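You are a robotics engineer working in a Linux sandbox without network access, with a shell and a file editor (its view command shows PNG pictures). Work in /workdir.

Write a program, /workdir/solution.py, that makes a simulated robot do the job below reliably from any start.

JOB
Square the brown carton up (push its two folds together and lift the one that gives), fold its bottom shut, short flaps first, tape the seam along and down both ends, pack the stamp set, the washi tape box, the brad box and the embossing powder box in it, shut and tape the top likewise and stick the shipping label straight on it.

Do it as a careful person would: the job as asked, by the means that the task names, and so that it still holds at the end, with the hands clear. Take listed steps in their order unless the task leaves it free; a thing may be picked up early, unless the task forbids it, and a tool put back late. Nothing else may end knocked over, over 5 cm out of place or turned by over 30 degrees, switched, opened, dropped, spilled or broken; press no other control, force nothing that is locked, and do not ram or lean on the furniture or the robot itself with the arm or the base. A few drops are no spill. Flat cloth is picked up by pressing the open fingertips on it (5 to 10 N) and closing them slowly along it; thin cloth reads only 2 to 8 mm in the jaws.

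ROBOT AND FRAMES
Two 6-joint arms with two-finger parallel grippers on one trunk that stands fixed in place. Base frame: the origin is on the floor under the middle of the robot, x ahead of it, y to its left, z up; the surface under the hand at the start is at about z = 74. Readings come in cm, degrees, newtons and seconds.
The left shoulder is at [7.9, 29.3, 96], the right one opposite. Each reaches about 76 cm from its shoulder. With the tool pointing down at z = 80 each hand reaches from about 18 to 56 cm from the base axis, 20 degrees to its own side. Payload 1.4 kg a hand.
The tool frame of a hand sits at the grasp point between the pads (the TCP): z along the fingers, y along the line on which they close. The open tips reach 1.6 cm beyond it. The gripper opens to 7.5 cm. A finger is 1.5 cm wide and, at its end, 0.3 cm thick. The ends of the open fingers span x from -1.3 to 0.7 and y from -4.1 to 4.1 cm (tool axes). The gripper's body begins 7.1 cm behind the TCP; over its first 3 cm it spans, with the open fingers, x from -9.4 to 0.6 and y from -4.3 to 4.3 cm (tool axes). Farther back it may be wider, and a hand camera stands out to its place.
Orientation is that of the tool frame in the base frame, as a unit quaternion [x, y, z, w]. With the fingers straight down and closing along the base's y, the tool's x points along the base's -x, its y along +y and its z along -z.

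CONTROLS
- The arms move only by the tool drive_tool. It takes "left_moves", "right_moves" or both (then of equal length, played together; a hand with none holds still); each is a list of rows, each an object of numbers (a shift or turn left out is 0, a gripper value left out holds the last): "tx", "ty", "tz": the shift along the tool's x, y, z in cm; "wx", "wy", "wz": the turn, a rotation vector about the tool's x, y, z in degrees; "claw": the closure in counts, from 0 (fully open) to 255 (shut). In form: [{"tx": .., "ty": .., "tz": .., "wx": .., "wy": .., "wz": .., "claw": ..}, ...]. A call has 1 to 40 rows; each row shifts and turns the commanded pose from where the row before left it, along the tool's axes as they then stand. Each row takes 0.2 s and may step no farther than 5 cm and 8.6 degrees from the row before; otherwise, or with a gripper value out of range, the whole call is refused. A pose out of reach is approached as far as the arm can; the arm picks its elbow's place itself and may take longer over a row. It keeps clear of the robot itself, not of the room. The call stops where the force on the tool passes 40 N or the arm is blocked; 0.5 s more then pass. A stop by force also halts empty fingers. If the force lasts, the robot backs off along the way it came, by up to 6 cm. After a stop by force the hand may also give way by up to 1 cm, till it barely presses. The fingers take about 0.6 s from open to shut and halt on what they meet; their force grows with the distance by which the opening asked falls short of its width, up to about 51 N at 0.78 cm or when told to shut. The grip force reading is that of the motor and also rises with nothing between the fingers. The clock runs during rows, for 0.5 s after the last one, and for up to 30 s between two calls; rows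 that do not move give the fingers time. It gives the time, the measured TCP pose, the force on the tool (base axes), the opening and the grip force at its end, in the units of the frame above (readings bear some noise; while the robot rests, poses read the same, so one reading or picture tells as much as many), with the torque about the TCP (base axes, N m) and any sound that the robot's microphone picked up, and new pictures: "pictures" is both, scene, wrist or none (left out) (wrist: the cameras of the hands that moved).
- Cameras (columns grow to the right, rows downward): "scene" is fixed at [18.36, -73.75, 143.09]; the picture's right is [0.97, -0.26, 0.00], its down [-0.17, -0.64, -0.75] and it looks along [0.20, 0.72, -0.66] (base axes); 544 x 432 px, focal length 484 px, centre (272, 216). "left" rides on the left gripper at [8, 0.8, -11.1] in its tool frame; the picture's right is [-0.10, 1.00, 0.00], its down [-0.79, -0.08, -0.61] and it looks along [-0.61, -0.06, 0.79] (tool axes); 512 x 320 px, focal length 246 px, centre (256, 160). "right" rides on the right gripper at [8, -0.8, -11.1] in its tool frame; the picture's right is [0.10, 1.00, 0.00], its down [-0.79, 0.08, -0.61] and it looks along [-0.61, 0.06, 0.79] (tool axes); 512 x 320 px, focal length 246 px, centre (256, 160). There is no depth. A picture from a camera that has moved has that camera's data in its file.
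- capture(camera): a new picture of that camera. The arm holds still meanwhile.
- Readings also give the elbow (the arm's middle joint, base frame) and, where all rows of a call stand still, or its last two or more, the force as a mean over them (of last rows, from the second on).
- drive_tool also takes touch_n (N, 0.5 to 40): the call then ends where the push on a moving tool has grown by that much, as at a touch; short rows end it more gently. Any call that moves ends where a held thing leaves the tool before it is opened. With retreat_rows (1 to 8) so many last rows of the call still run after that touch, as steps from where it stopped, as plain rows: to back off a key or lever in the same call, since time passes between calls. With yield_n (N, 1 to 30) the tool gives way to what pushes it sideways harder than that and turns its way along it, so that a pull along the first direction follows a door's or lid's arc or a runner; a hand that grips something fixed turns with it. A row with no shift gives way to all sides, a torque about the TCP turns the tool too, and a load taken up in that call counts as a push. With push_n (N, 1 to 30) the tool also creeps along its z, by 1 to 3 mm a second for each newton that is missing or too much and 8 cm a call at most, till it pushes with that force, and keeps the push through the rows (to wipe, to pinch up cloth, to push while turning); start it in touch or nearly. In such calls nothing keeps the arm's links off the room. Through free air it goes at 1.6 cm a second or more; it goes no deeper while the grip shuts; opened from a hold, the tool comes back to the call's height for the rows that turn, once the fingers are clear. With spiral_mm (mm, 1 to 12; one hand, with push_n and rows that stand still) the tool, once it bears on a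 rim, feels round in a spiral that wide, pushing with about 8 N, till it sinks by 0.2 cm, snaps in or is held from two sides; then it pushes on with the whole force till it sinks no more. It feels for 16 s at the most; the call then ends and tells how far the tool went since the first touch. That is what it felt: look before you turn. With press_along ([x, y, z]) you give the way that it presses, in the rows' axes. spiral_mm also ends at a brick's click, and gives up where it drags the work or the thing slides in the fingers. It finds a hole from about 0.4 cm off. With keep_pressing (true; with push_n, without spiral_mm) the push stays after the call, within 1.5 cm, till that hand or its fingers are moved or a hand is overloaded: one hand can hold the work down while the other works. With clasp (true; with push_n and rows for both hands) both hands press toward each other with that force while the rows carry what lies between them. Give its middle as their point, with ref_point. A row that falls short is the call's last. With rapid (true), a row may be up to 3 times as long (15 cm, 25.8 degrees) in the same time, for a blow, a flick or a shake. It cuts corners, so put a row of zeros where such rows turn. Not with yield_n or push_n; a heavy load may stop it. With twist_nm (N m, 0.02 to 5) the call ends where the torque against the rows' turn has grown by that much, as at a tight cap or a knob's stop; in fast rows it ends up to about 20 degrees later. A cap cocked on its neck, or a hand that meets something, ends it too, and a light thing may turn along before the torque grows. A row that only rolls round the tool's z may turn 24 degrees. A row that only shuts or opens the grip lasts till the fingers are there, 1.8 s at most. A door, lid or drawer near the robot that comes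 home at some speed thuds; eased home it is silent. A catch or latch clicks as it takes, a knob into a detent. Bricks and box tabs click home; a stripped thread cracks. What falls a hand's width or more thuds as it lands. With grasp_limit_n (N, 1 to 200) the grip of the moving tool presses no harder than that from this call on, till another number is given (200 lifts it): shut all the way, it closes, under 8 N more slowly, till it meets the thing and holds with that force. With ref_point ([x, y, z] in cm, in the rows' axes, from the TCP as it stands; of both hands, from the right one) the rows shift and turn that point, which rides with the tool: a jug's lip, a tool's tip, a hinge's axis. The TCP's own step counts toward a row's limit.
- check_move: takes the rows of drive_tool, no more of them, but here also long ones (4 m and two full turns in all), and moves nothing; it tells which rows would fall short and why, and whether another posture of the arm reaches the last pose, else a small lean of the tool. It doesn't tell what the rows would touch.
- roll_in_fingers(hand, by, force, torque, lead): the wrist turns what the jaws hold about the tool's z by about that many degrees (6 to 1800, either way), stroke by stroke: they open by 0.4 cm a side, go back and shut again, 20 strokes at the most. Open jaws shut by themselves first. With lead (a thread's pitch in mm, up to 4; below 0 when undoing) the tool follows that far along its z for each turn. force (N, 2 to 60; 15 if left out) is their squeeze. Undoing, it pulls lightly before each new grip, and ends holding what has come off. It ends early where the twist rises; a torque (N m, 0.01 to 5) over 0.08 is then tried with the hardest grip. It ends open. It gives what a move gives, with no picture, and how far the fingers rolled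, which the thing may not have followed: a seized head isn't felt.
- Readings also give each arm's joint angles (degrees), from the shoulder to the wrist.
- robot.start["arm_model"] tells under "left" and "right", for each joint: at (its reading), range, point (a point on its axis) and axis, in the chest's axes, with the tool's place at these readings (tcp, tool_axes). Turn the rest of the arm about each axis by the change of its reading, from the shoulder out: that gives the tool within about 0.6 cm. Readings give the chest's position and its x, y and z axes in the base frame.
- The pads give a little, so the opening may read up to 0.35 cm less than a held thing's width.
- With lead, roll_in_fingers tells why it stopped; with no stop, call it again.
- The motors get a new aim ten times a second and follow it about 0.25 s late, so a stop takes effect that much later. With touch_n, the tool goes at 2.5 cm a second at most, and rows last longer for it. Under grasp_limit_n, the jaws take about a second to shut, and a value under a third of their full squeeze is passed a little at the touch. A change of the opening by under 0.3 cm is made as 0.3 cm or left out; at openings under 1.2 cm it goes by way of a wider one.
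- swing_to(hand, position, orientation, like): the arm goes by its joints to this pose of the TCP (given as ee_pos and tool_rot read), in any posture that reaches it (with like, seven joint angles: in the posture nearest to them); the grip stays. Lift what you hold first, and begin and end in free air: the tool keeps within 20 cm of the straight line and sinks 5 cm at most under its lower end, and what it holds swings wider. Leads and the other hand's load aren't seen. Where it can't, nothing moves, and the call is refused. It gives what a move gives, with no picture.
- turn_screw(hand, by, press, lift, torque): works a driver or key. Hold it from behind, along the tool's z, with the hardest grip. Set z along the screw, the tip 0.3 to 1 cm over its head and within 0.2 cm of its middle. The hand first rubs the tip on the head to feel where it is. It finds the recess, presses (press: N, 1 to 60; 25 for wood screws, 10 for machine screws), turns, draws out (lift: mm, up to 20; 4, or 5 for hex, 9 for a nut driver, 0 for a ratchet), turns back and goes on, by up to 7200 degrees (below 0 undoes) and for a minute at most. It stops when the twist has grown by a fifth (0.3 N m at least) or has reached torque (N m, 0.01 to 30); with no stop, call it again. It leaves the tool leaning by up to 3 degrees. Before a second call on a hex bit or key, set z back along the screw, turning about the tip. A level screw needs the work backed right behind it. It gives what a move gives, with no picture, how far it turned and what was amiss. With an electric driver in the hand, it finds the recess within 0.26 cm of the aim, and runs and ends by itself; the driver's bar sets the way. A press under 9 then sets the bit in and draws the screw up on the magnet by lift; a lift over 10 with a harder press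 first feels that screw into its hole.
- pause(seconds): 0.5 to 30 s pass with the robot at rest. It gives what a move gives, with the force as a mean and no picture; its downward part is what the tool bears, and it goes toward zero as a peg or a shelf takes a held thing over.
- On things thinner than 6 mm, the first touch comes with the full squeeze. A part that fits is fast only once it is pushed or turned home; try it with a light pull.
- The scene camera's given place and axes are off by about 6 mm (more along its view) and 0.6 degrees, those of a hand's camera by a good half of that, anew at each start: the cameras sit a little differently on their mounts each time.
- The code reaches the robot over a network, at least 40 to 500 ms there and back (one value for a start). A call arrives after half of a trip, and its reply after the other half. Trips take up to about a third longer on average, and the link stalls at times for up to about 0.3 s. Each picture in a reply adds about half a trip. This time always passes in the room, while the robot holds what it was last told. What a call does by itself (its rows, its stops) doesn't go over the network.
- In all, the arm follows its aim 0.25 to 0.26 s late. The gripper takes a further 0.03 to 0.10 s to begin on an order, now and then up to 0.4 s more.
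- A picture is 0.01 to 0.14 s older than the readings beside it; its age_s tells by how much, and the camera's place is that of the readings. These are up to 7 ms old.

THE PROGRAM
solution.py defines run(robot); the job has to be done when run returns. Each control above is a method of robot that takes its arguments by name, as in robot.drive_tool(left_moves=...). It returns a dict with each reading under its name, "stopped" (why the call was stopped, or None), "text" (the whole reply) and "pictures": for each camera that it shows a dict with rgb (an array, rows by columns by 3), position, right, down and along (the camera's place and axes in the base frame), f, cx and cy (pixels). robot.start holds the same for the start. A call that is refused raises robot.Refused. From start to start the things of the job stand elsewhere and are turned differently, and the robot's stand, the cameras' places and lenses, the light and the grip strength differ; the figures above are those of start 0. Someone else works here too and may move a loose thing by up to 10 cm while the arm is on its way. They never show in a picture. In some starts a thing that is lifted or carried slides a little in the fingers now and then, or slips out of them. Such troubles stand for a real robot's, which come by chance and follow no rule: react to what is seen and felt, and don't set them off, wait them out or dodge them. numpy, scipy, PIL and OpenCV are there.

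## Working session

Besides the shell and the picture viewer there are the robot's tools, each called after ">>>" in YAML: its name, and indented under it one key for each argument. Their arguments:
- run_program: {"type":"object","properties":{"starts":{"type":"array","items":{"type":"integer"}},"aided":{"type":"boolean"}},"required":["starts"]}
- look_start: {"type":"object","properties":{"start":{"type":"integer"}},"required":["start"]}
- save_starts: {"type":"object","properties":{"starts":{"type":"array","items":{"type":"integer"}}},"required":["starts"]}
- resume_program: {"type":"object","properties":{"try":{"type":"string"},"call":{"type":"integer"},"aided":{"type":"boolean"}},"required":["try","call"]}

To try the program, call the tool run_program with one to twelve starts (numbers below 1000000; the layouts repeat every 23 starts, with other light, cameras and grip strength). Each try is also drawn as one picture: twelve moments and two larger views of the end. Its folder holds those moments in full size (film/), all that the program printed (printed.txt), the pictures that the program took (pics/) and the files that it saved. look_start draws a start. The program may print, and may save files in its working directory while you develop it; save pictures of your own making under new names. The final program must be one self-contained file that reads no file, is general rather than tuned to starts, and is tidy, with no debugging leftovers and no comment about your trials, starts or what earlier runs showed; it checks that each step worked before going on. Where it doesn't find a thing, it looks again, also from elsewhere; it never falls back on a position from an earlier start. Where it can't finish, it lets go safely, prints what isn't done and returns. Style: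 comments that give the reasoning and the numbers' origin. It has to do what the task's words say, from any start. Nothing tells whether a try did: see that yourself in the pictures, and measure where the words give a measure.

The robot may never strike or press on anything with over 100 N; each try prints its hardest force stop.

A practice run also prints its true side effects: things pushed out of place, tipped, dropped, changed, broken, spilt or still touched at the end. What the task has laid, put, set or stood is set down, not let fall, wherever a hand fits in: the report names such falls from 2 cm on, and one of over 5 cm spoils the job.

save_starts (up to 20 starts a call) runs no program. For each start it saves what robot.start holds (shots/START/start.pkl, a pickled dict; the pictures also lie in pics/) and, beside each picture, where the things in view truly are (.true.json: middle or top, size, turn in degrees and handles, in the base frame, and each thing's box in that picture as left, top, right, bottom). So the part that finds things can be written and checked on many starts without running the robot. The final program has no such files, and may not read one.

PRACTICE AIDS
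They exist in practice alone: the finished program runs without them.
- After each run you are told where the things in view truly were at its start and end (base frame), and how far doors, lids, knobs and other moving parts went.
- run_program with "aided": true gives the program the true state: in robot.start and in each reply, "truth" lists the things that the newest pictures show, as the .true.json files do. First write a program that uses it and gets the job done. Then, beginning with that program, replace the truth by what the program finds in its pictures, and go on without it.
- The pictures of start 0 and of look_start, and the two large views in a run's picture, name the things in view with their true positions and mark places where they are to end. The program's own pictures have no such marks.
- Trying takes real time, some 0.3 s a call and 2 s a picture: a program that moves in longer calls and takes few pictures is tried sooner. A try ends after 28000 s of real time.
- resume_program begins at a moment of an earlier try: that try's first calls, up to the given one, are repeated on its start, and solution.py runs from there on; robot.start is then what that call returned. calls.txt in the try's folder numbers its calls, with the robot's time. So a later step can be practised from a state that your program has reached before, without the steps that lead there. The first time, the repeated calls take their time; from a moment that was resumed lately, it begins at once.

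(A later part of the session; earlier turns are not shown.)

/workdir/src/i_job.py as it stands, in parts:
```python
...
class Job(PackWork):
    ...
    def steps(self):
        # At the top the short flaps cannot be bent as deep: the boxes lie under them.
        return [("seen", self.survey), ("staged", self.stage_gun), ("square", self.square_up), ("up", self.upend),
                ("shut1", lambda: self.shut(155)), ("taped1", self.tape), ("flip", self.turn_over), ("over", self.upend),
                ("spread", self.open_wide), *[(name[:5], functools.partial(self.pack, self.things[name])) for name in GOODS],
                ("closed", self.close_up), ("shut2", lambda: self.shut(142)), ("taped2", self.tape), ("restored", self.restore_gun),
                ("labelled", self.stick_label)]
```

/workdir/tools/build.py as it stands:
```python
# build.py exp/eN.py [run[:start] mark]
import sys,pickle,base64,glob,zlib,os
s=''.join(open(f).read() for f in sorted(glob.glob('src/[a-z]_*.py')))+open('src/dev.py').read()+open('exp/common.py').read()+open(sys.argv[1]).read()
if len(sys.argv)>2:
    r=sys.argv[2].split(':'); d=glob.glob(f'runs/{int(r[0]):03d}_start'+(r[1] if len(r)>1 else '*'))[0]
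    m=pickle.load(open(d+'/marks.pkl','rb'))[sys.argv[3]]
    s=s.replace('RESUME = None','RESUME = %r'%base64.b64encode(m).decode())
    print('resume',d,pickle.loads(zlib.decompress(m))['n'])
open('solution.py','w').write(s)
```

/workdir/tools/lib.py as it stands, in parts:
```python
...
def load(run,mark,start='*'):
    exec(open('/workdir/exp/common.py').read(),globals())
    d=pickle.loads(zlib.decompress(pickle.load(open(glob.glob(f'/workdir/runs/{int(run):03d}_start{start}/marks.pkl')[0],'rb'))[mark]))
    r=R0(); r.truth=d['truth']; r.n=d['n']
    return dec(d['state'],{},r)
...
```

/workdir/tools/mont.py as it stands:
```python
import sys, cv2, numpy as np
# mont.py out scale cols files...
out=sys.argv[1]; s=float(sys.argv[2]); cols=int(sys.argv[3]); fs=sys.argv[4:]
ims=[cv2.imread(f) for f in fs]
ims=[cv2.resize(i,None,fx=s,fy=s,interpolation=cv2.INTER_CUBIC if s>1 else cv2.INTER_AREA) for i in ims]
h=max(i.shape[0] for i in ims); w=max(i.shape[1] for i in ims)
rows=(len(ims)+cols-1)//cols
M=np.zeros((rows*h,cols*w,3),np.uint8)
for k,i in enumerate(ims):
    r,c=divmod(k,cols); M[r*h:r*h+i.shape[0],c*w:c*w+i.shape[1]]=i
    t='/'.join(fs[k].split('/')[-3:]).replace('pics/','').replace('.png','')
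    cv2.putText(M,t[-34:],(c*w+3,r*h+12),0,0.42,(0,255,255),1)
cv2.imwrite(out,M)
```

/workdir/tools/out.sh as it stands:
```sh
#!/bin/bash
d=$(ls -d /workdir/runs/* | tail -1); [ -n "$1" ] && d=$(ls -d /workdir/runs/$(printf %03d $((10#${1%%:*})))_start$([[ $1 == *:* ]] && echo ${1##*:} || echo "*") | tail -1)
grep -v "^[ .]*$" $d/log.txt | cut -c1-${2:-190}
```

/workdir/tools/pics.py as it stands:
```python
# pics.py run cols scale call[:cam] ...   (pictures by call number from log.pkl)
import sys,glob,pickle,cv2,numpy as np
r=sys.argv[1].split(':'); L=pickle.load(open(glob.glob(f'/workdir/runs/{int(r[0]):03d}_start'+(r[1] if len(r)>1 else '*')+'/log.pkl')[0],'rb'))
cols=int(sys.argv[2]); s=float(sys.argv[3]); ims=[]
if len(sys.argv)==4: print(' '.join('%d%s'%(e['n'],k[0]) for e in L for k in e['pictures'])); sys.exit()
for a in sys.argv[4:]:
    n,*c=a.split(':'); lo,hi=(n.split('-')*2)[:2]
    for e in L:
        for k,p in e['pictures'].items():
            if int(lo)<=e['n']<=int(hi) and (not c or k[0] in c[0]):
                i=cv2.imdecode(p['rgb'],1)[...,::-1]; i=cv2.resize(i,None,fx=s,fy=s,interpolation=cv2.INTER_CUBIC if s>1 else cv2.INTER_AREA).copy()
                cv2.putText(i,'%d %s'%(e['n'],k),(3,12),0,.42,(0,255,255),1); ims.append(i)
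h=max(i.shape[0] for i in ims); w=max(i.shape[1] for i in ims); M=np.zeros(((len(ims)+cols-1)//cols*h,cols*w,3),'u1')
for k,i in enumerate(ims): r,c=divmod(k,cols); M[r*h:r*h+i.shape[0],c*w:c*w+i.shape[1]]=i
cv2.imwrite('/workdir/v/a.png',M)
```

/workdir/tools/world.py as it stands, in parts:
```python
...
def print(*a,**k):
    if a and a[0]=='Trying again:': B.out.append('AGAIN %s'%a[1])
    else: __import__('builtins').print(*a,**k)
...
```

```bash
cd /workdir && python tools/pics.py 101:8 3 1 | tr ' ' '\n' | awk '$1+0>=796 && $1+0<=880' | tr '\n' ' '; python tools/pics.py 101:8 3 0.9 812-821; cat exp/e2.py; cat src/c_things.py
```

```text
796s 798r 799s 801r 815l 817l 818s 820s 821l 822r 861l 863r 864s 866l 868r 869s 871l 873r 874s 876s 877l 878r QUIET=('pair',)
def main(b):
    steps(b)


# -------------------------------------------------------------------- things

# Sizes in cm of the four boxes, in the order in which they are packed.
GOODS = {"stamp set": (7.8, 4.8, 3.0), "washi tape box": (7.2, 4.6, 3.8), "brad box": (6.4, 4.2, 2.4),
         "embossing powder box": (6.8, 4.4, 3.4)}
# The tape gun's frame: x from the handle to the roller, y to the blade's side, z along the roll's axle.
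ROLL, ROLLER, GUN_HEIGHT = V(3.8, 0.9, 0), V(14.15, -5.05, 0), 2.9
LABEL_HEIGHT = 7.5
# The carton between its creases: width, length, height; its flaps' reach and the card's thickness.
WIDTH, LENGTH, HEIGHT, FLAP, CARD = 14.0, 20.0, 9.6, 7.1, 0.35


def ring(centre, radius):
    angles = np.arange(0, 360, 15)
    return centre + radius * np.c_[cos(angles), sin(angles), 0 * angles]


class Thing:
    """A rigid thing: its pose, the convex one-coloured parts it is seen by, and the boxes it fills."""

    def __init__(self, name, height, parts, solids):
        self.name, self.height, self.parts, self.solids = name, height, parts, solids
        self.p = self.R = None

    def on_table(self, x):
        return V(x[0], x[1], TABLE + self.height), Rz(x[2])

    def place(self):
        return V(*self.p[:2], heading(self.R))

    def boxes(self):
        return [Box(self.p + self.R @ V(*centre), self.R, size) for centre, size in self.solids]


def make_things():
    things = [Thing(name, size[2] / 2, [(name, CUBE * size)], [(O, size)]) for name, size in GOODS.items()]
    handle = V(-8.65, -1.85, -0.1) + CUBE * (12.7, 2.05, 3.35)
    things.append(Thing("tape gun", GUN_HEIGHT, [("red", ring(ROLL + 2.65 * Z, 3.75)), ("red", handle)],
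                        [((-8.7, -1.8, 0), (13, 2.3, 3.6)), (ROLL, (9.8, 9.8, 5.6)), ((12, -3, 0), (6.5, 6, 5.6))]))
    things.append(Thing("label", LABEL_HEIGHT, [("white", CUBE * (11.4, 7.6, 0))],
                        [(O, (11.4, 7.6, 0.2)), ((2.6, 0, -3.8), (11.8, 12, 7.5))]))
    return {thing.name: thing for thing in things}


def cut_up(start, side):
    """A straight edge as pieces of about 2 cm."""
    cuts = start + np.linspace(0.03, 0.97, round(norm(side) / 2) + 1)[:, None] * side
    return list(zip(cuts, cuts[1:]))


class Carton:
    """The carton's frame: x across, y along, z to the end in hand, from the middle of its four walls.

    Walls and flaps count +x, +y, -x, -y; flaps[0] are those at +z. Flap angles count inward from
    the wall's plane, and `shear` is the angle between the walls: 90 when it is square.
    """

    def __init__(self, p, R, shear=90.0):
        self.p, self.R, self.shear, self.flaps = p, R, shear, np.zeros((2, 4))

    def panels(self):
        """The walls, then the flaps, in the card's middle: each a corner and its two sides."""
        across = WIDTH / 2 * V(sin(self.shear), -cos(self.shear), 0)
        corners = [i * across + j * LENGTH / 2 * Y for i, j in ((1, -1), (1, 1), (-1, 1), (-1, -1), (1, -1))]
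        walls, flaps = [], [[], []]
        for k, (a, b) in enumerate(zip(corners, corners[1:])):
            along = unit(b - a)
            out = np.cross(along, Z)
            walls.append([a + out * CARD / 2 - HEIGHT / 2 * Z, b - a, HEIGHT * Z])
            slot = 0.35 * along
            for end, up in enumerate((Z, -Z)):
                c, s = cos(self.flaps[end, k]), sin(self.flaps[end, k])
                hinge = a + slot + (HEIGHT / 2 - 0.4 * (k % 2)) * up
                flaps[end].append([hinge + (c * out + s * up) * CARD / 2, b - a - 2 * slot, FLAP * (c * up - s * out)])
        panels = np.array(walls + flaps[0] + flaps[1]) @ self.R.T
        panels[:, 0] += self.p
        return panels

    def is_tube(self):
        """Opened, but with no flap folded in to keep it square."""
        return self.shear > 20 and self.flaps.max() < 20

    def corners(self):
        a, u, v = self.panels().transpose(1, 0, 2)
        return np.vstack([a, a + u, a + v, a + u + v])

    def moved(self, spot, R):
        """A copy with other axes that rests on the table at the spot."""
        other = Carton(V(*spot[:2], 0), R, self.shear)
        other.flaps = self.flaps.copy()
        other.p[2] = TABLE + CARD / 2 - other.corners()[:, 2].min()
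        return other

    def placed(self, spot, yaw):
        return self.moved(spot, Rz(yaw - heading(self.R)) @ self.R)

    def folded(self, first, *angles):
        """A copy with the upper long flaps (first = 0) or short flaps (1) at these angles."""
        other = self.moved(self.p, self.R)
        other.flaps[0, first::2] = angles
        return other

    def sheared(self, shear):
        """A copy that lies on the same wall, opened to another angle."""
        shift = WIDTH / 2 * (cos(self.shear) - cos(shear)) * self.R[:, 1]
        return Carton(O, self.R, shear).moved(self.p + shift, self.R)

    def balls(self):
        return np.insert(self.edges()[0][:, 0], 3, CARD / 2, axis=1)

    def boxes(self):
        return [Box(a + (u + v) / 2, frame(np.cross(u, v), u), (norm(u), norm(v), CARD)) for a, u, v in self.panels()]

    def edges(self):
        """The panels' edges cut into pieces of about 2 cm, and the panel that each belongs to."""
        pieces, owners = [], []
        for k, (a, u, v) in enumerate(self.panels()):
            shut = k >= 4 and self.flaps.flat[k - 4] > 89 and k % 2 == 0  # then the tape hides its edge
            for start, side in [(a, v)] if k < 4 else [(a, v), (a + u, v), (a, u), (a + v, u)][:4 - shut]:
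                pieces += cut_up(start, side)
                owners += [k] * (len(pieces) - len(owners))
        return np.array(pieces), np.array(owners)

    def hides(self, eye, points, owners):
        """Which of the points a panel other than their own hides from the eye."""
        hidden = np.zeros(len(points), bool)
        for k, (a, u, v) in enumerate(self.panels()):
            normal = unit(np.cross(u, v))
            share = ((a - points) @ normal) / ((eye - points) @ normal + 1e-9)
            hits = points + share[:, None] * (eye - points) - a - (u + v) / 2
            inside = (np.abs(hits @ unit(u)) < norm(u) / 2 - 0.25) & (np.abs(hits @ unit(v)) < norm(v) / 2 - 0.25)
            hidden |= inside & (share > 0.002) & (share < 1) & (owners != k)
        return hidden
```

View /workdir/v/a.png

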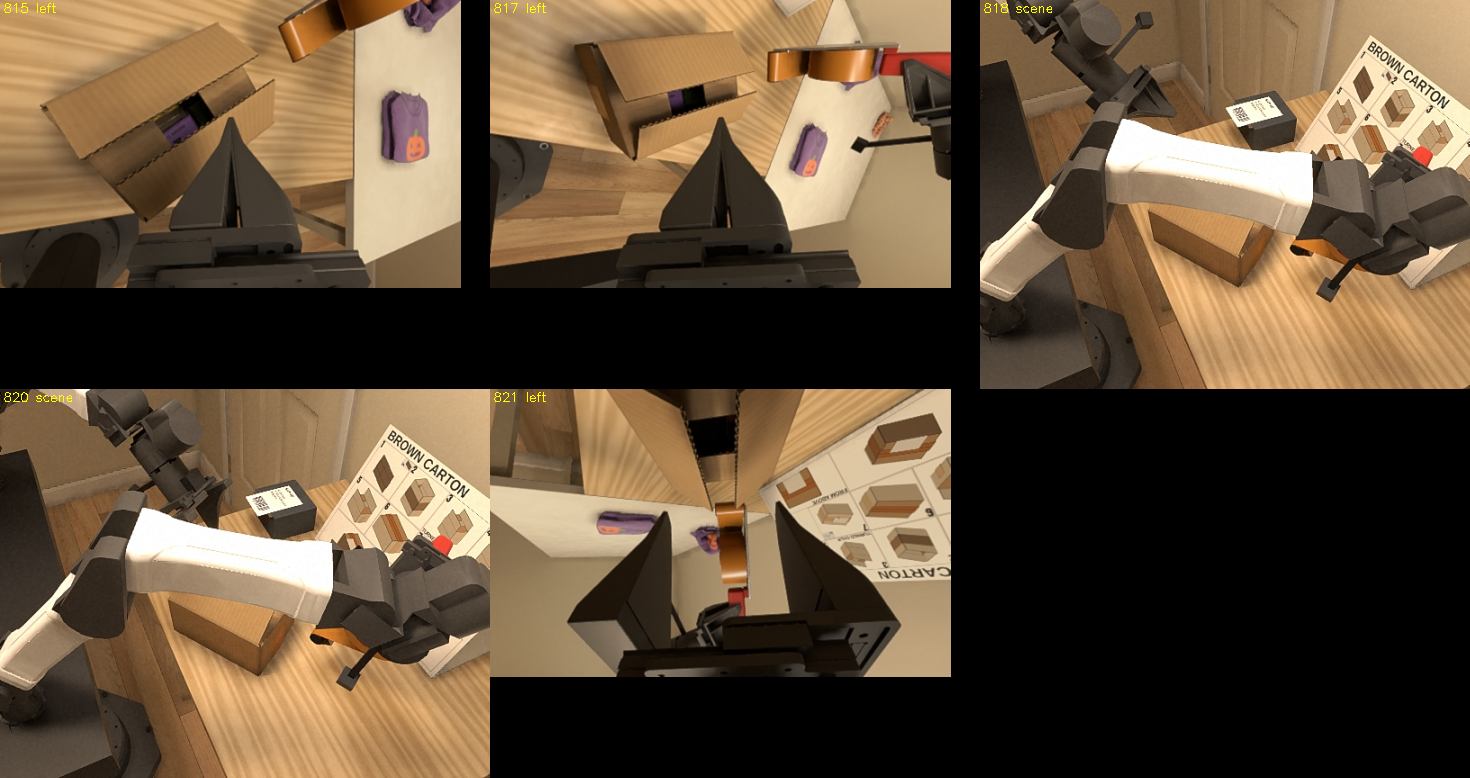

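```bash
cd /workdir && cat > exp/e3.py <<'E'
QUIET=('pair',); ROLLS=('scene',); FAILS=0
def main(b):
    steps(b,'taped2')
E
python tools/build.py exp/e3.py 101:8 shut2
```

```text
resume runs/101_start8 777
```

>>> resume_program:
  try: "101_start8"
  call: 777
  aided: true

```text
start 8: the program ran to its end; ended at 1777 s after 92 calls; force stops 0; side effects: tape gun is still touched; picture: runs/102_start8/film.png
truly, at the start (base frame, cm): brown carton middle [45.9, -22.0, 74.2], turned -80.0 degrees; stamp set middle [48.3, -5.4, 75.5], turned 163.0 degrees; brown carton inside top [41.8, -22.7, 81.3], turned -80.0 degrees; washi tape box middle [40.6, 3.5, 75.9], turned -34.0 degrees; brad box middle [57.2, -4.2, 75.2], turned 96.0 degrees; embossing powder box middle [52.8, 5.7, 75.7], turned -22.0 degrees; shipping label middle [65.8, 2.5, 81.5], turned -93.0 degrees; brown carton left bottom flap middle [37.6, -20.4, 74.8], turned to 0.0 degrees (shut 90.0, open 0.0); brown carton front bottom flap middle [37.7, -23.4, 74.2], turned to 0.0 degrees (shut 90.0, open 0.0); brown carton left wall middle [45.4, -19.0, 74.8], turned to 2.0 degrees (shut 90.0, open 0.0); brown carton back bottom flap middle [40.0, -37.2, 75.1], turned to 0.0 degrees (shut 90.0, open 0.0); brown carton right bottom flap middle [40.9, -40.1, 74.4], turned to -0.0 degrees (shut 90.0, open 0.0); brown carton back wall middle [48.3, -35.8, 75.1], turned to 178.0 degrees (shut 90.0, open 0.0); brown carton left top flap middle [53.3, -17.7, 74.8], turned to 0.0 degrees (shut 90.0, open 0.0); brown carton front top flap middle [54.2, -20.6, 74.2], turned to 0.0 degrees (shut 90.0, open 0.0); brown carton right wall middle [48.8, -38.8, 74.4], turned to 2.0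 degrees (shut 90.0, open 0.0)
truly, at the end (base frame, cm): brown carton middle [51.1, -18.9, 79.0], turned -53.0 degrees; shipping label middle [65.8, 2.5, 81.5], turned -93.0 degrees; red tape gun middle [51.8, -57.1, 80.5], turned 25.0 degrees; folded purple t-shirt middle [44.2, -86.3, 75.0], turned -91.0 degrees; folded purple t-shirt middle [43.5, -86.9, 77.0], turned -89.0 degrees; brown carton right wall middle [51.7, -31.6, 79.0], turned to 87.2 degrees (shut 90.0, open 0.0); brown carton right top flap middle [49.4, -28.9, 83.4], turned to 90.0 degrees (shut 90.0, open 0.0); brown carton back wall middle [40.0, -28.0, 79.0], turned to 92.8 degrees (shut 90.0, open 0.0); brown carton back top flap middle [42.9, -25.9, 83.8], turned to 90.1 degrees (shut 90.0, open 0.0); brown carton front top flap middle [48.3, -21.0, 83.8], turned to 90.3 degrees (shut 90.0, open 0.0); brown carton left top flap middle [41.8, -18.1, 83.4], turned to 90.0 degrees (shut 90.0, open 0.0)
truly, parts that move: brown carton left bottom flap turns from 90 (shut) to 0 (open) degrees: 0 at the start, 0 to 157.1 on the way, 89.7 at the end; brown carton front bottom flap turns from 90 (shut) to 0 (open) degrees: 0 at the start, -2.4 to 90.5 on the way, 90 at the end; brown carton left wall turns from 90 (shut) to 0 (open) degrees: 2 at the start, 2 to 135 on the way, 87.2 at the end; brown carton back bottom flap turns from 90 (shut) to 0 (open) degrees: 0 at the start, -3.8 to 90.5 on the way, 90 at the end; brown carton right bottom flap turns from 90 (shut) to 0 (open) degrees: -0 at the start, -0 to 160.1 on the way, 89.7 at the end; brown carton back wall turns from 90 (shut) to 0 (open) degrees: 178 at the start, 45 to 178 on the way, 92.8 at the end; brown carton left top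 flap turns from 90 (shut) to 0 (open) degrees: 0 at the start, -52.7 to 143 on the way, 90 at the end; brown carton front top flap turns from 90 (shut) to 0 (open) degrees: 0 at the start, -4.4 to 90.3 on the way, 90.3 at the end
recover in taped2 # 866
FAILED 15                   ^^^^^^^^^^^^^^^^^^^^^^^^^^^^^^^^^^^^^^^
RuntimeError: too many failures
```

```bash
cd /workdir && tools/out.sh 102:8 220 | sed 's/ b:90.*//' | tail -70;  python tools/pics.py 102:8 4 0.7 826-869:s
```

```text
#777 bring -0.61 C(44.0,-22.0,35.0 s90) 2.8 
#782 check C(39.7,-14.0,11.7 s90) 0.29 0.98 
#786 clamp 20.7 ((38 15) (30 30)) [0.4 0.1 0.6] [-0.2 0.0 -0.4] 
#787 carried true(44.5,-22.0,79.7,32.4) s87
#788 carried true(44.3,-22.0,79.0,32.0) s87
#795 watch C(44.0,-22.3,33.0 s90) 0.37 [51.0 90.0 51.0 93.0] true(44.3,-22.0,79.0,32.0) s87
#800 confirm tape  [0.2 -0.2 0.2] 0.95 
#804 seize tape  2.2 [0.1 -0.0 -0.0] 
#812 watch C(43.9,-21.6,32.5 s90) 0.25 [51.0 90.0 51.0 93.0] true(44.3,-22.0,79.0,32.0) s87
#812 gun 1.0 1.5 3 lateral error 0.29
#816 check C(44.4,-22.2,32.0 s90) 0.33 0.98 
#818 press [0.1 0.4 0.4] true(44.3,-22.0,79.0,32.0) s87
   >>#823 ['heard: rip']
#824 roll (-11.5 -5.6 20 4) [0.2 -12.3 -6.3] true(44.3,-22.0,79.0,32.0) s87
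   >>#825 ['heard: rip, snap, rip']
#826 roll (-12.3 -3.2 20 6.0 -1) [0.0 -12.4 -3.7] true(44.3,-22.0,79.0,32.0) s87
   >>#827 ['heard: rip']
#828 roll (-12.3 -0.5 20 4 -1) [0.1 -12.4 -0.7] true(44.3,-22.0,79.0,32.0) s87
   >>#829 ['heard: rip']
#830 roll (-12.3 0.2 20 3 -0.5) [-0.2 -11.8 0.4] true(44.3,-22.0,79.0,32.0) s87
#832 roll (-12.3 0.8 20 3 -0.5) [-0.9 -8.8 1.6] true(44.3,-22.0,79.0,32.0) s87
   >>#833 ['heard: rip']
#834 roll (-8.8 1.9 20 0 6) [0.2 -8.3 1.6] true(44.3,-22.0,79.0,32.0) s87
   >>#835 ['heard: rip']
#836 roll (-7 1.6 15 1 6) [0.4 -6.7 1.4] true(44.3,-22.0,79.0,32.0) s87
   >>#837 ['heard: rip, rip']
#838 roll (-3.5 1.4 5 1 6) [0.1 -2.8 1.4] true(44.3,-22.0,79.0,32.0) s87
#840 press [0.5 0.0 -0.2] true(44.3,-22.0,79.0,32.0) s87
#843 press [0.1 0.3 0.3] true(44.3,-22.0,79.0,32.0) s87
   >>#844 ['heard: rip']
#845 roll (0 1.4 -5 1 6) [0.2 0.7 1.4] true(44.3,-22.0,79.0,32.0) s87
   >>#846 ['heard: rip']
#847 roll (3 1.4 -15 1 6) [0.1 3.4 1.4] true(44.3,-22.0,79.0,32.0) s87
   >>#848 ['heard: rip']
#849 roll (6 1.4 -33 1 6) [0.3 6.3 1.3] true(44.3,-22.0,79.0,32.0) s87
   >>#850 ['heard: rip']
#851 roll (9.5 1.3 -55 1 6) [0.2 9.9 1.3] true(44.3,-22.0,79.0,32.0) s87
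#853 roll (10.0 1.3 -55 0.5 3) [-0.1 11.3 -0.7] true(44.3,-22.0,79.0,32.0) s87
#855 roll (11.3 -1.2 -55 -1.5 0.5) [-0.2 11.6 -1.6] true(44.3,-22.0,79.0,32.0) s87
   >>#856 ['heard: rip, rip']
#857 roll (11.6 -3.2 -55 -6 1) [-1.2 10.1 -3.1] true(45.5,-23.5,79.0,36.6) s87
#857 heard (rip rip rip rip rip rip rip rip rip rip rip rip) 
   >>#858 ['heard: rip']
#859 roll (11.6 -5.6 -55 -6 1) [-0.6 10.1 -5.4] true(45.6,-23.5,79.0,36.8) s87
   >>#860 ['heard: snap']
#861 roll (14.5 5 -22) [1.0 14.2 4.8] true(45.6,-23.5,79.0,36.8) s87
#863 press [0.4 0.1 0.1] true(45.6,-23.5,79.0,36.8) s87
   >>#866 ['stopped in row 9 (right hand): the arm was blocked; the commanded pose is now the measured one']
Trying again: stopped in row 9 (right hand): the arm was blocked; the commanded pose is now the measured one
solution.py", line 2638, in run
    main(b)
    ~~~~^^^
  File "solution.py", line 2690, in main
    steps(b,'taped2')
    ~~~~~^^^^^^^^^^^^
  File "solution.py", line 2686, in steps
    t=time.time(); c=time.process_time(); b.retry(step,TIMES); b.done+=1; print('   real %.0f s cpu %.0f'%(time.time()-t,time.process_time()-c),end=' '); b.robot.mark(name,b)
                                          ~~~~~~~^^^^^^^^^^^^
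  File "solution.py", line 2543, in retry
    self.recover()
    ~~~~~~~~~~~~^^
  File "solution.py", line 2662, in recover
    if s.fails>FAILS: raise RuntimeError('too many failures')
                      ^^^^^^^^^^^^^^^^^^^^^^^^^^^^^^^^^^^^^^^
RuntimeError: too many failures
```

View /workdir/v/a.png

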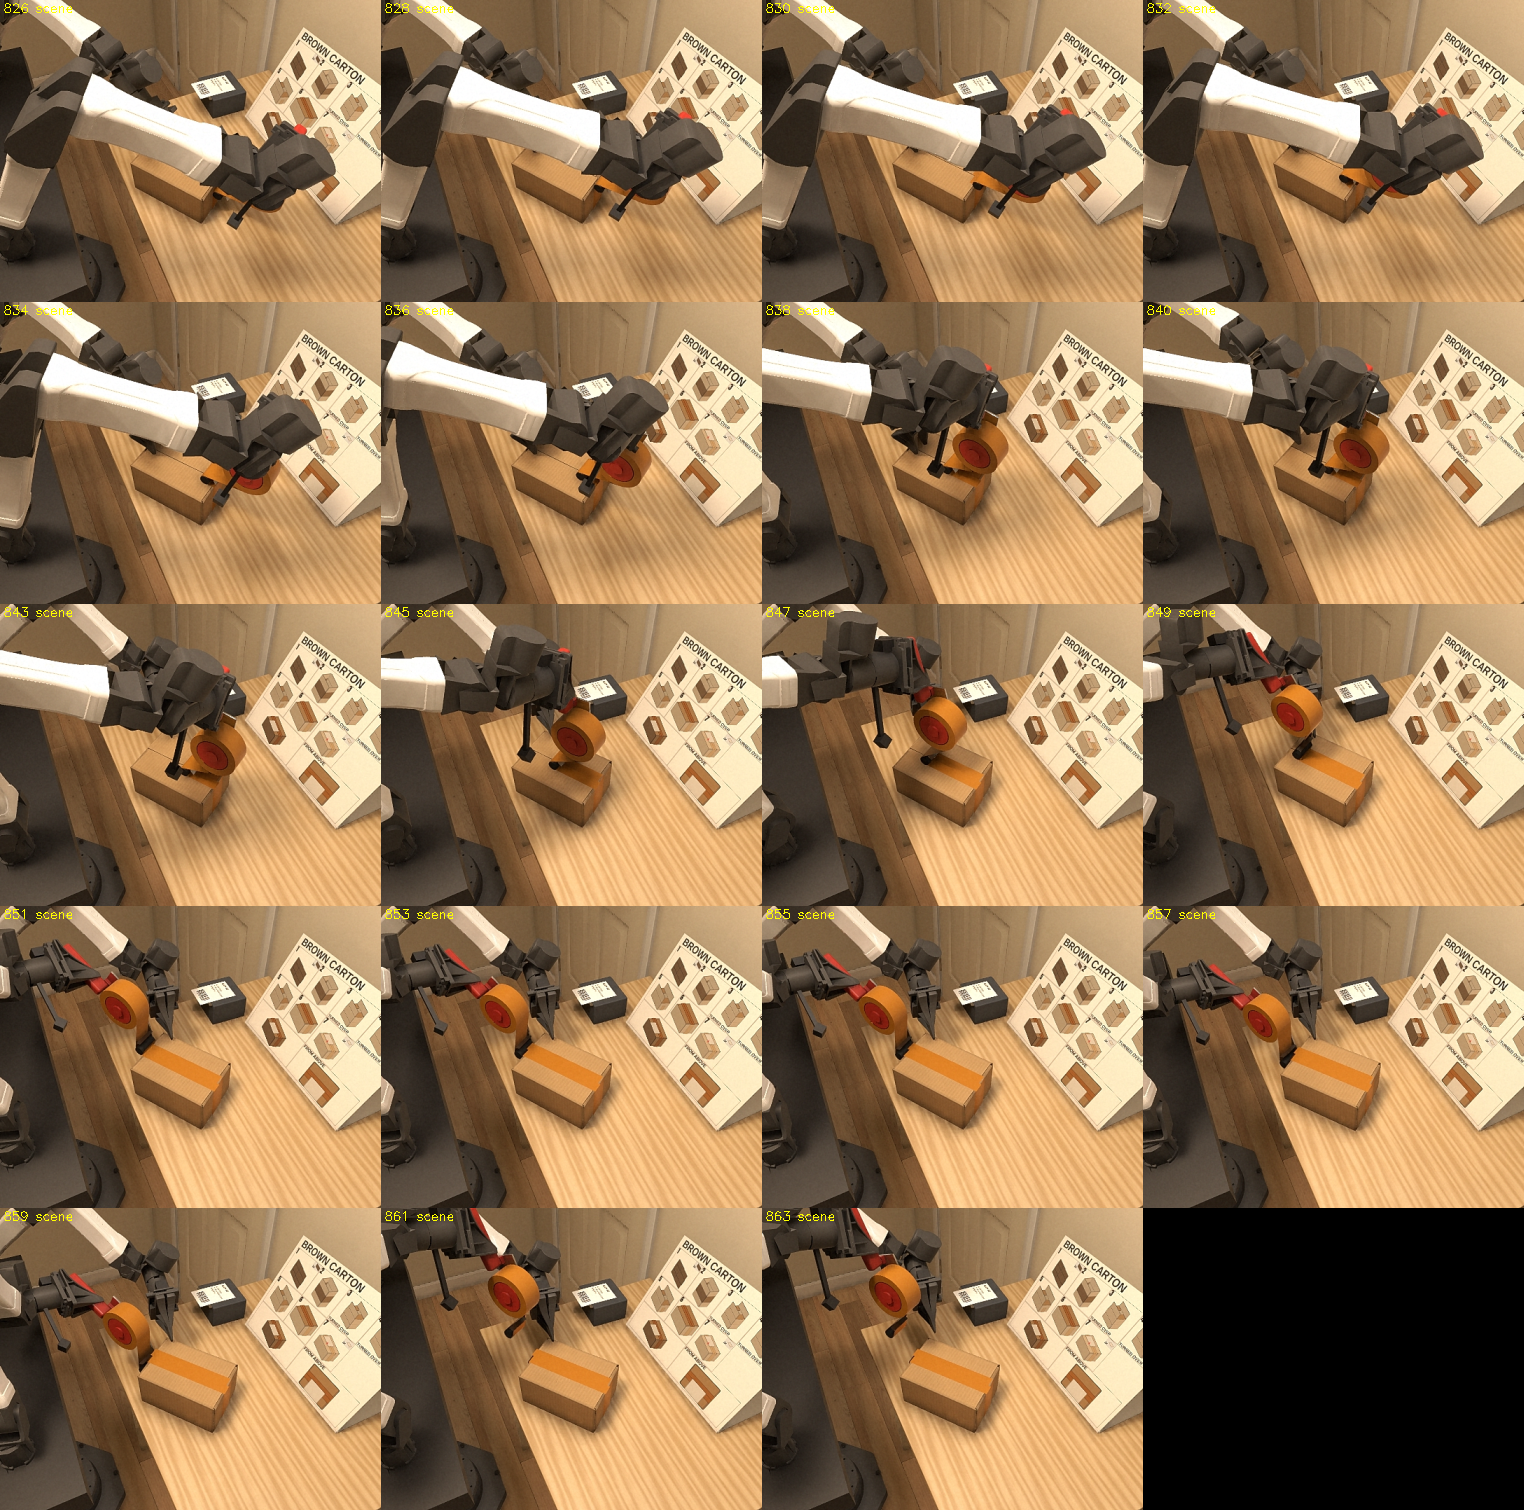

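```bash
cd /workdir && python tools/pics.py 102:8 3 1 864-875; tail -8 runs/102_start8/calls.txt; python - <<'E'
import pickle
L=pickle.load(open('runs/102_start8/log.pkl','rb'))
e=L[-1]; print(e['last']); print([t for t in e['truth'] if 'gun' in t['name']])
print([t for e in L for t in e['truth'] if 'gun' in t['name']][-6:])
E
grep -h "blocked" runs/09*/log.txt runs/10*/log.txt | grep ">>" | cut -c1-200
```

```text
862 1758.7 s drive_tool
863 1758.9 s capture
864 1764.2 s drive_tool
865 1772.4 s drive_tool
866 1775.5 s drive_tool
867 1775.7 s capture
868 1776.0 s capture
869 1776.4 s capture
{'stopped': None, 'time_s': 1758.7, 'left_ee_pos': [45.93, -12.21, 89.4], 'left_tool_rot': [0.592, 0.499, -0.463, 0.431], 'left_contact_force': [1.1, -1.4, -2.1], 'left_wrist_torque': [-0.02, -0.02, 0.01], 'left_grip_width': 0.0, 'left_finger_force': 39.4, 'left_joint angles': [32.9, 47.8, 0.0, 88.7, -21.7, 28.2, -24.9], 'left_elbow': [24.1, 18.3, 113.7], 'right_ee_pos': [34.63, -4.57, 110.63], 'right_tool_rot': [-0.287, 0.741, 0.031, 0.606], 'right_contact_force': [-0.5, -0.3, -5.4], 'right_wrist_torque': [0.21, 0.08, -0.04], 'right_grip_width': 2.19, 'right_finger_force': 50.4, 'right_joint angles': [55.0, -20.3, 0.0, 122.9, 4.9, 119.7, -9.3], 'right_elbow': [1.9, -35.79, 120.8], "left joints allow a turn about the tool's z of": [90.0, -140.0], 'chest position': [-0.0, 0.0, 95.99], 'chest axes': [[1.0, 0.0, -0.0001], [0.0, 1.0, 0.0], [0.0001, 0.0, 1.0]]}
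[{'name': 'red tape gun', 'centre': [37.2, -8.4, 103.8], 'size': [30.7, 12.5, 5.8], 'yaw': -58.0, 'tilt': 90, 'foot_top_z': [87.2, 120.3], 'handles': [[34.5, -4.1, 111.8]]}]
[{'name': 'red tape gun', 'centre': [34.0, -5.3, 95.9], 'size': [30.7, 12.5, 5.8], 'yaw': -57.0, 'tilt': 89, 'foot_top_z': [81.4, 110.3], 'handles': [[29.5, 1.8, 100.3]]}, {'name': 'red tape gun', 'centre': [33.5, -4.7, 95.0], 'size': [30.7, 12.5, 5.8], 'yaw': -58.0, 'tilt': 90, 'foot_top_z': [81.1, 108.9], 'handles': [[28.9, 2.7, 98.9]]}, {'name': 'red tape gun', 'centre': [33.6, -5.9, 93.3], 'size': [30.7, 12.5, 5.8], 'yaw': -60.0, 'tilt': 88, 'foot_top_z': [80.0, 106.5], 'handles': [[29.1, 1.8, 96.5]]}, {'name': 'red tape gun', 'centre': [34.0, -5.5, 90.9], 'size': [30.7, 12.5, 5.8], 'yaw': -60.0, 'tilt': 89, 'foot_top_z': [77.7, 104.1], 'handles': [[29.5, 2.2, 94.1]]}, {'name': 'red tape gun', 'centre': [37.2, -8.4, 103.7], 'size': [30.7, 12.5, 5.8], 'yaw': -58.0, 'tilt': 90, 'foot_top_z': [87.1, 120.3], 'handles': [[34.5, -4.0, 111.7]]}, {'name': 'red tape gun', 'centre': [37.2, -8.4, 103.8], 'size': [30.7, 12.5, 5.8], 'yaw': -58.0, 'tilt': 90, 'foot_top_z': [87.2, 120.3], 'handles': [[34.5, -4.1, 111.8]]}]
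   >>#313 ['stopped in row 14 (left hand): the arm was blocked (hand on something outside); the commanded pose is now the measured one']
   >>#369 ['stopped in row 14 (left hand): the arm was blocked (hand on something outside); the commanded pose is now the measured one']
   >>#519 ['stopped in row 14 (left hand): the arm was blocked (hand on something outside); the commanded pose is now the measured one']
   >>#333 ['stopped in row 14 (left hand): the arm was blocked (hand on something outside); the commanded pose is now the measured one']
   >>#388 ['heard: rip', 'stopped in row 14 (left hand): the arm was blocked (hand on something outside); the commanded pose is now the measured one']
   >>#469 ['stopped in row 14 (left hand): the arm was blocked (hand on something outside); the commanded pose is now the measured one']
   >>#243 ['stopped in row 10 (left hand): the arm was blocked (hand on something outside); the commanded pose is now the measured one']
   >>#248 ['stopped in row 13 (left hand): the arm was blocked (hand on something outside); the commanded pose is now the measured one']
   >>#254 ['stopped in row 4 (left hand): the arm was blocked (hand on something outside); the commanded pose is now the measured one']
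   >>#102 ['stopped in row 7 (left hand): the arm was blocked (hand on something outside); the commanded pose is now the measured one']
   >>#917 ['stopped in row 7 (right hand): the arm was blocked; the commanded pose is now the measured one']
   >>#849 ['stopped in row 4 (left hand): the arm was blocked (hand on something outside); the commanded pose is now the measured one']
   >>#866 ['stopped in row 9 (right hand): the arm was blocked; the commanded pose is now the measured one']Traceback (most recent call last):
  File "/workdir/tools/pics.py", line 13, in <module>
    h=max(i.shape[0] for i in ims); w=max(i.shape[1] for i in ims); M=np.zeros(((len(ims)+cols-1)//cols*h,cols*w,3),'u1')
ValueError: max() iterable argument is empty
```

View /workdir/v/a.png

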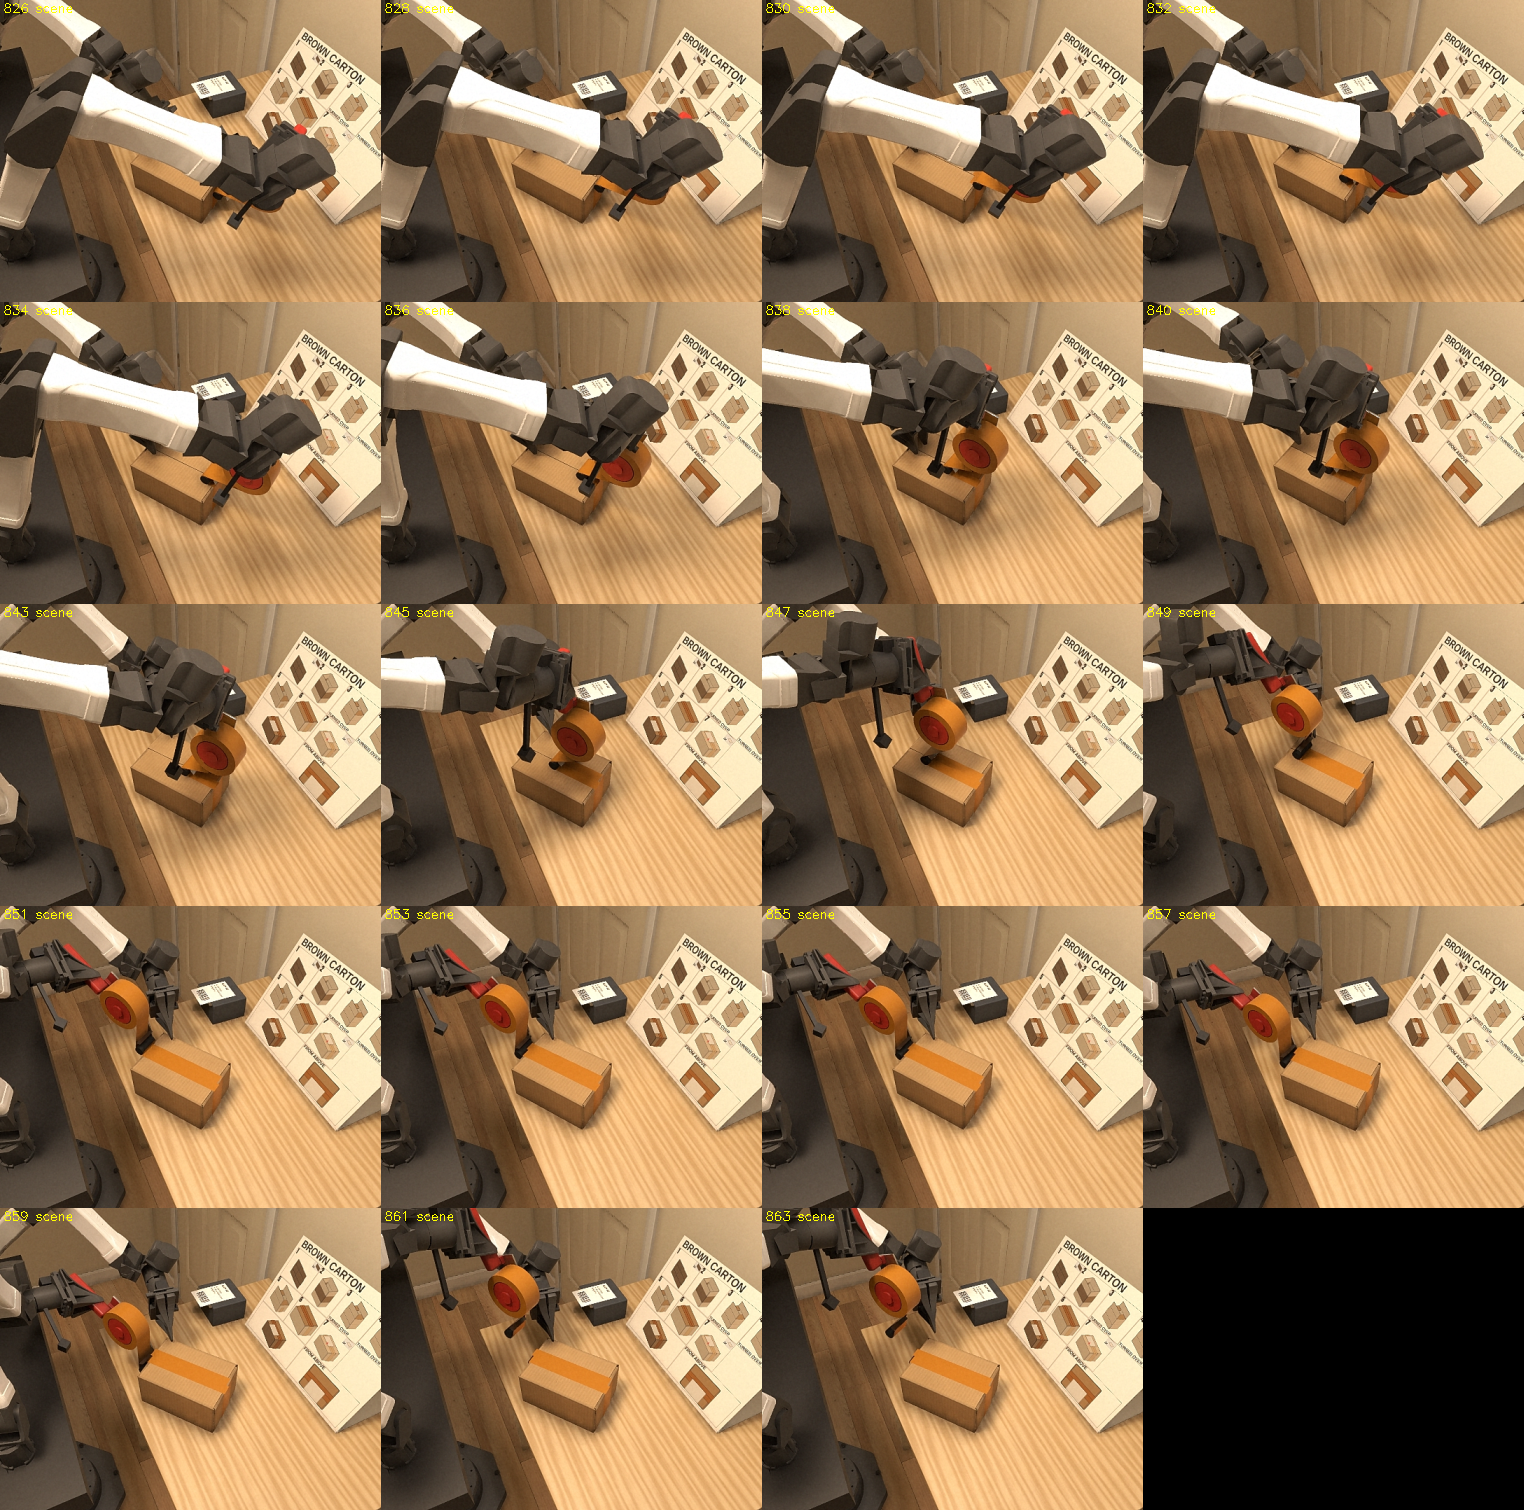

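```bash
cd /workdir && ls runs/102_start8/pics | tail -6; python tools/mont.py v/a.png 0.9 3 $(ls runs/102_start8/pics/*.png | tail -3); cat $(ls runs/102_start8/pics/*.json | tail -1) | head -30; grep -B3 -A3 "#917" runs/09*/log.txt runs/10*/log.txt | cut -c1-220 | head -20
```

```text
926_scene.json
926_scene.png
927_left.json
927_left.png
928_right.json
928_right.png
{"position": [43.4, -49.57, 89.18], "right": [0.2032, -0.3675, 0.9075], "down": [-0.9745, -0.1655, 0.1512], "along": [0.0946, -0.9152, -0.3918], "f": 246.0, "cx": 256.0, "cy": 160.0, "age_s": 0.019}runs/100_start15/log.txt-#887 carried true(44.2,-21.4,79.0,33.0) s88 b:90/90/90/90 t:95/88/53/53
runs/100_start15/log.txt-#894 watch C(43.8,-21.7,33.2 s90) 0.31 [54.0 96.0 54.0 87.0] true(44.3,-21.5,79.0,33.1) s88 b:90/90/90/90 t:95/88/53/53
runs/100_start15/log.txt-#915 seize tape  2.2 [0.1 0.1 -0.0] 
runs/100_start15/log.txt:   >>#917 ['stopped in row 7 (right hand): the arm was blocked; the commanded pose is now the measured one']
runs/100_start15/log.txt-Trying again: stopped in row 7 (right hand): the arm was blocked; the commanded pose is now the measured one
runs/100_start15/log.txt-#930 watch C(43.6,-21.6,33.3 s90) 0.38 [54.0 96.0 54.0 87.0] true(44.2,-21.3,79.0,32.6) s88 b:90/90/90/90 t:95/88/53/53
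runs/100_start15/log.txt-#930 followed tape  [54.7 -44.2 29.0] 
--
runs/100_start5/log.txt-#881 seize tape  2.2 [0.2 -0.2 -0.1] 
runs/100_start5/log.txt-   real 13 s cpu 1 MARK restored 891 t 1868.0
runs/100_start5/log.txt-#909 peeled 0.04 
runs/100_start5/log.txt:#917 hanging 
runs/100_start5/log.txt-#921 laid 
runs/100_start5/log.txt-   real 40 s cpu 3 MARK labelled 932 t 1954.3
```

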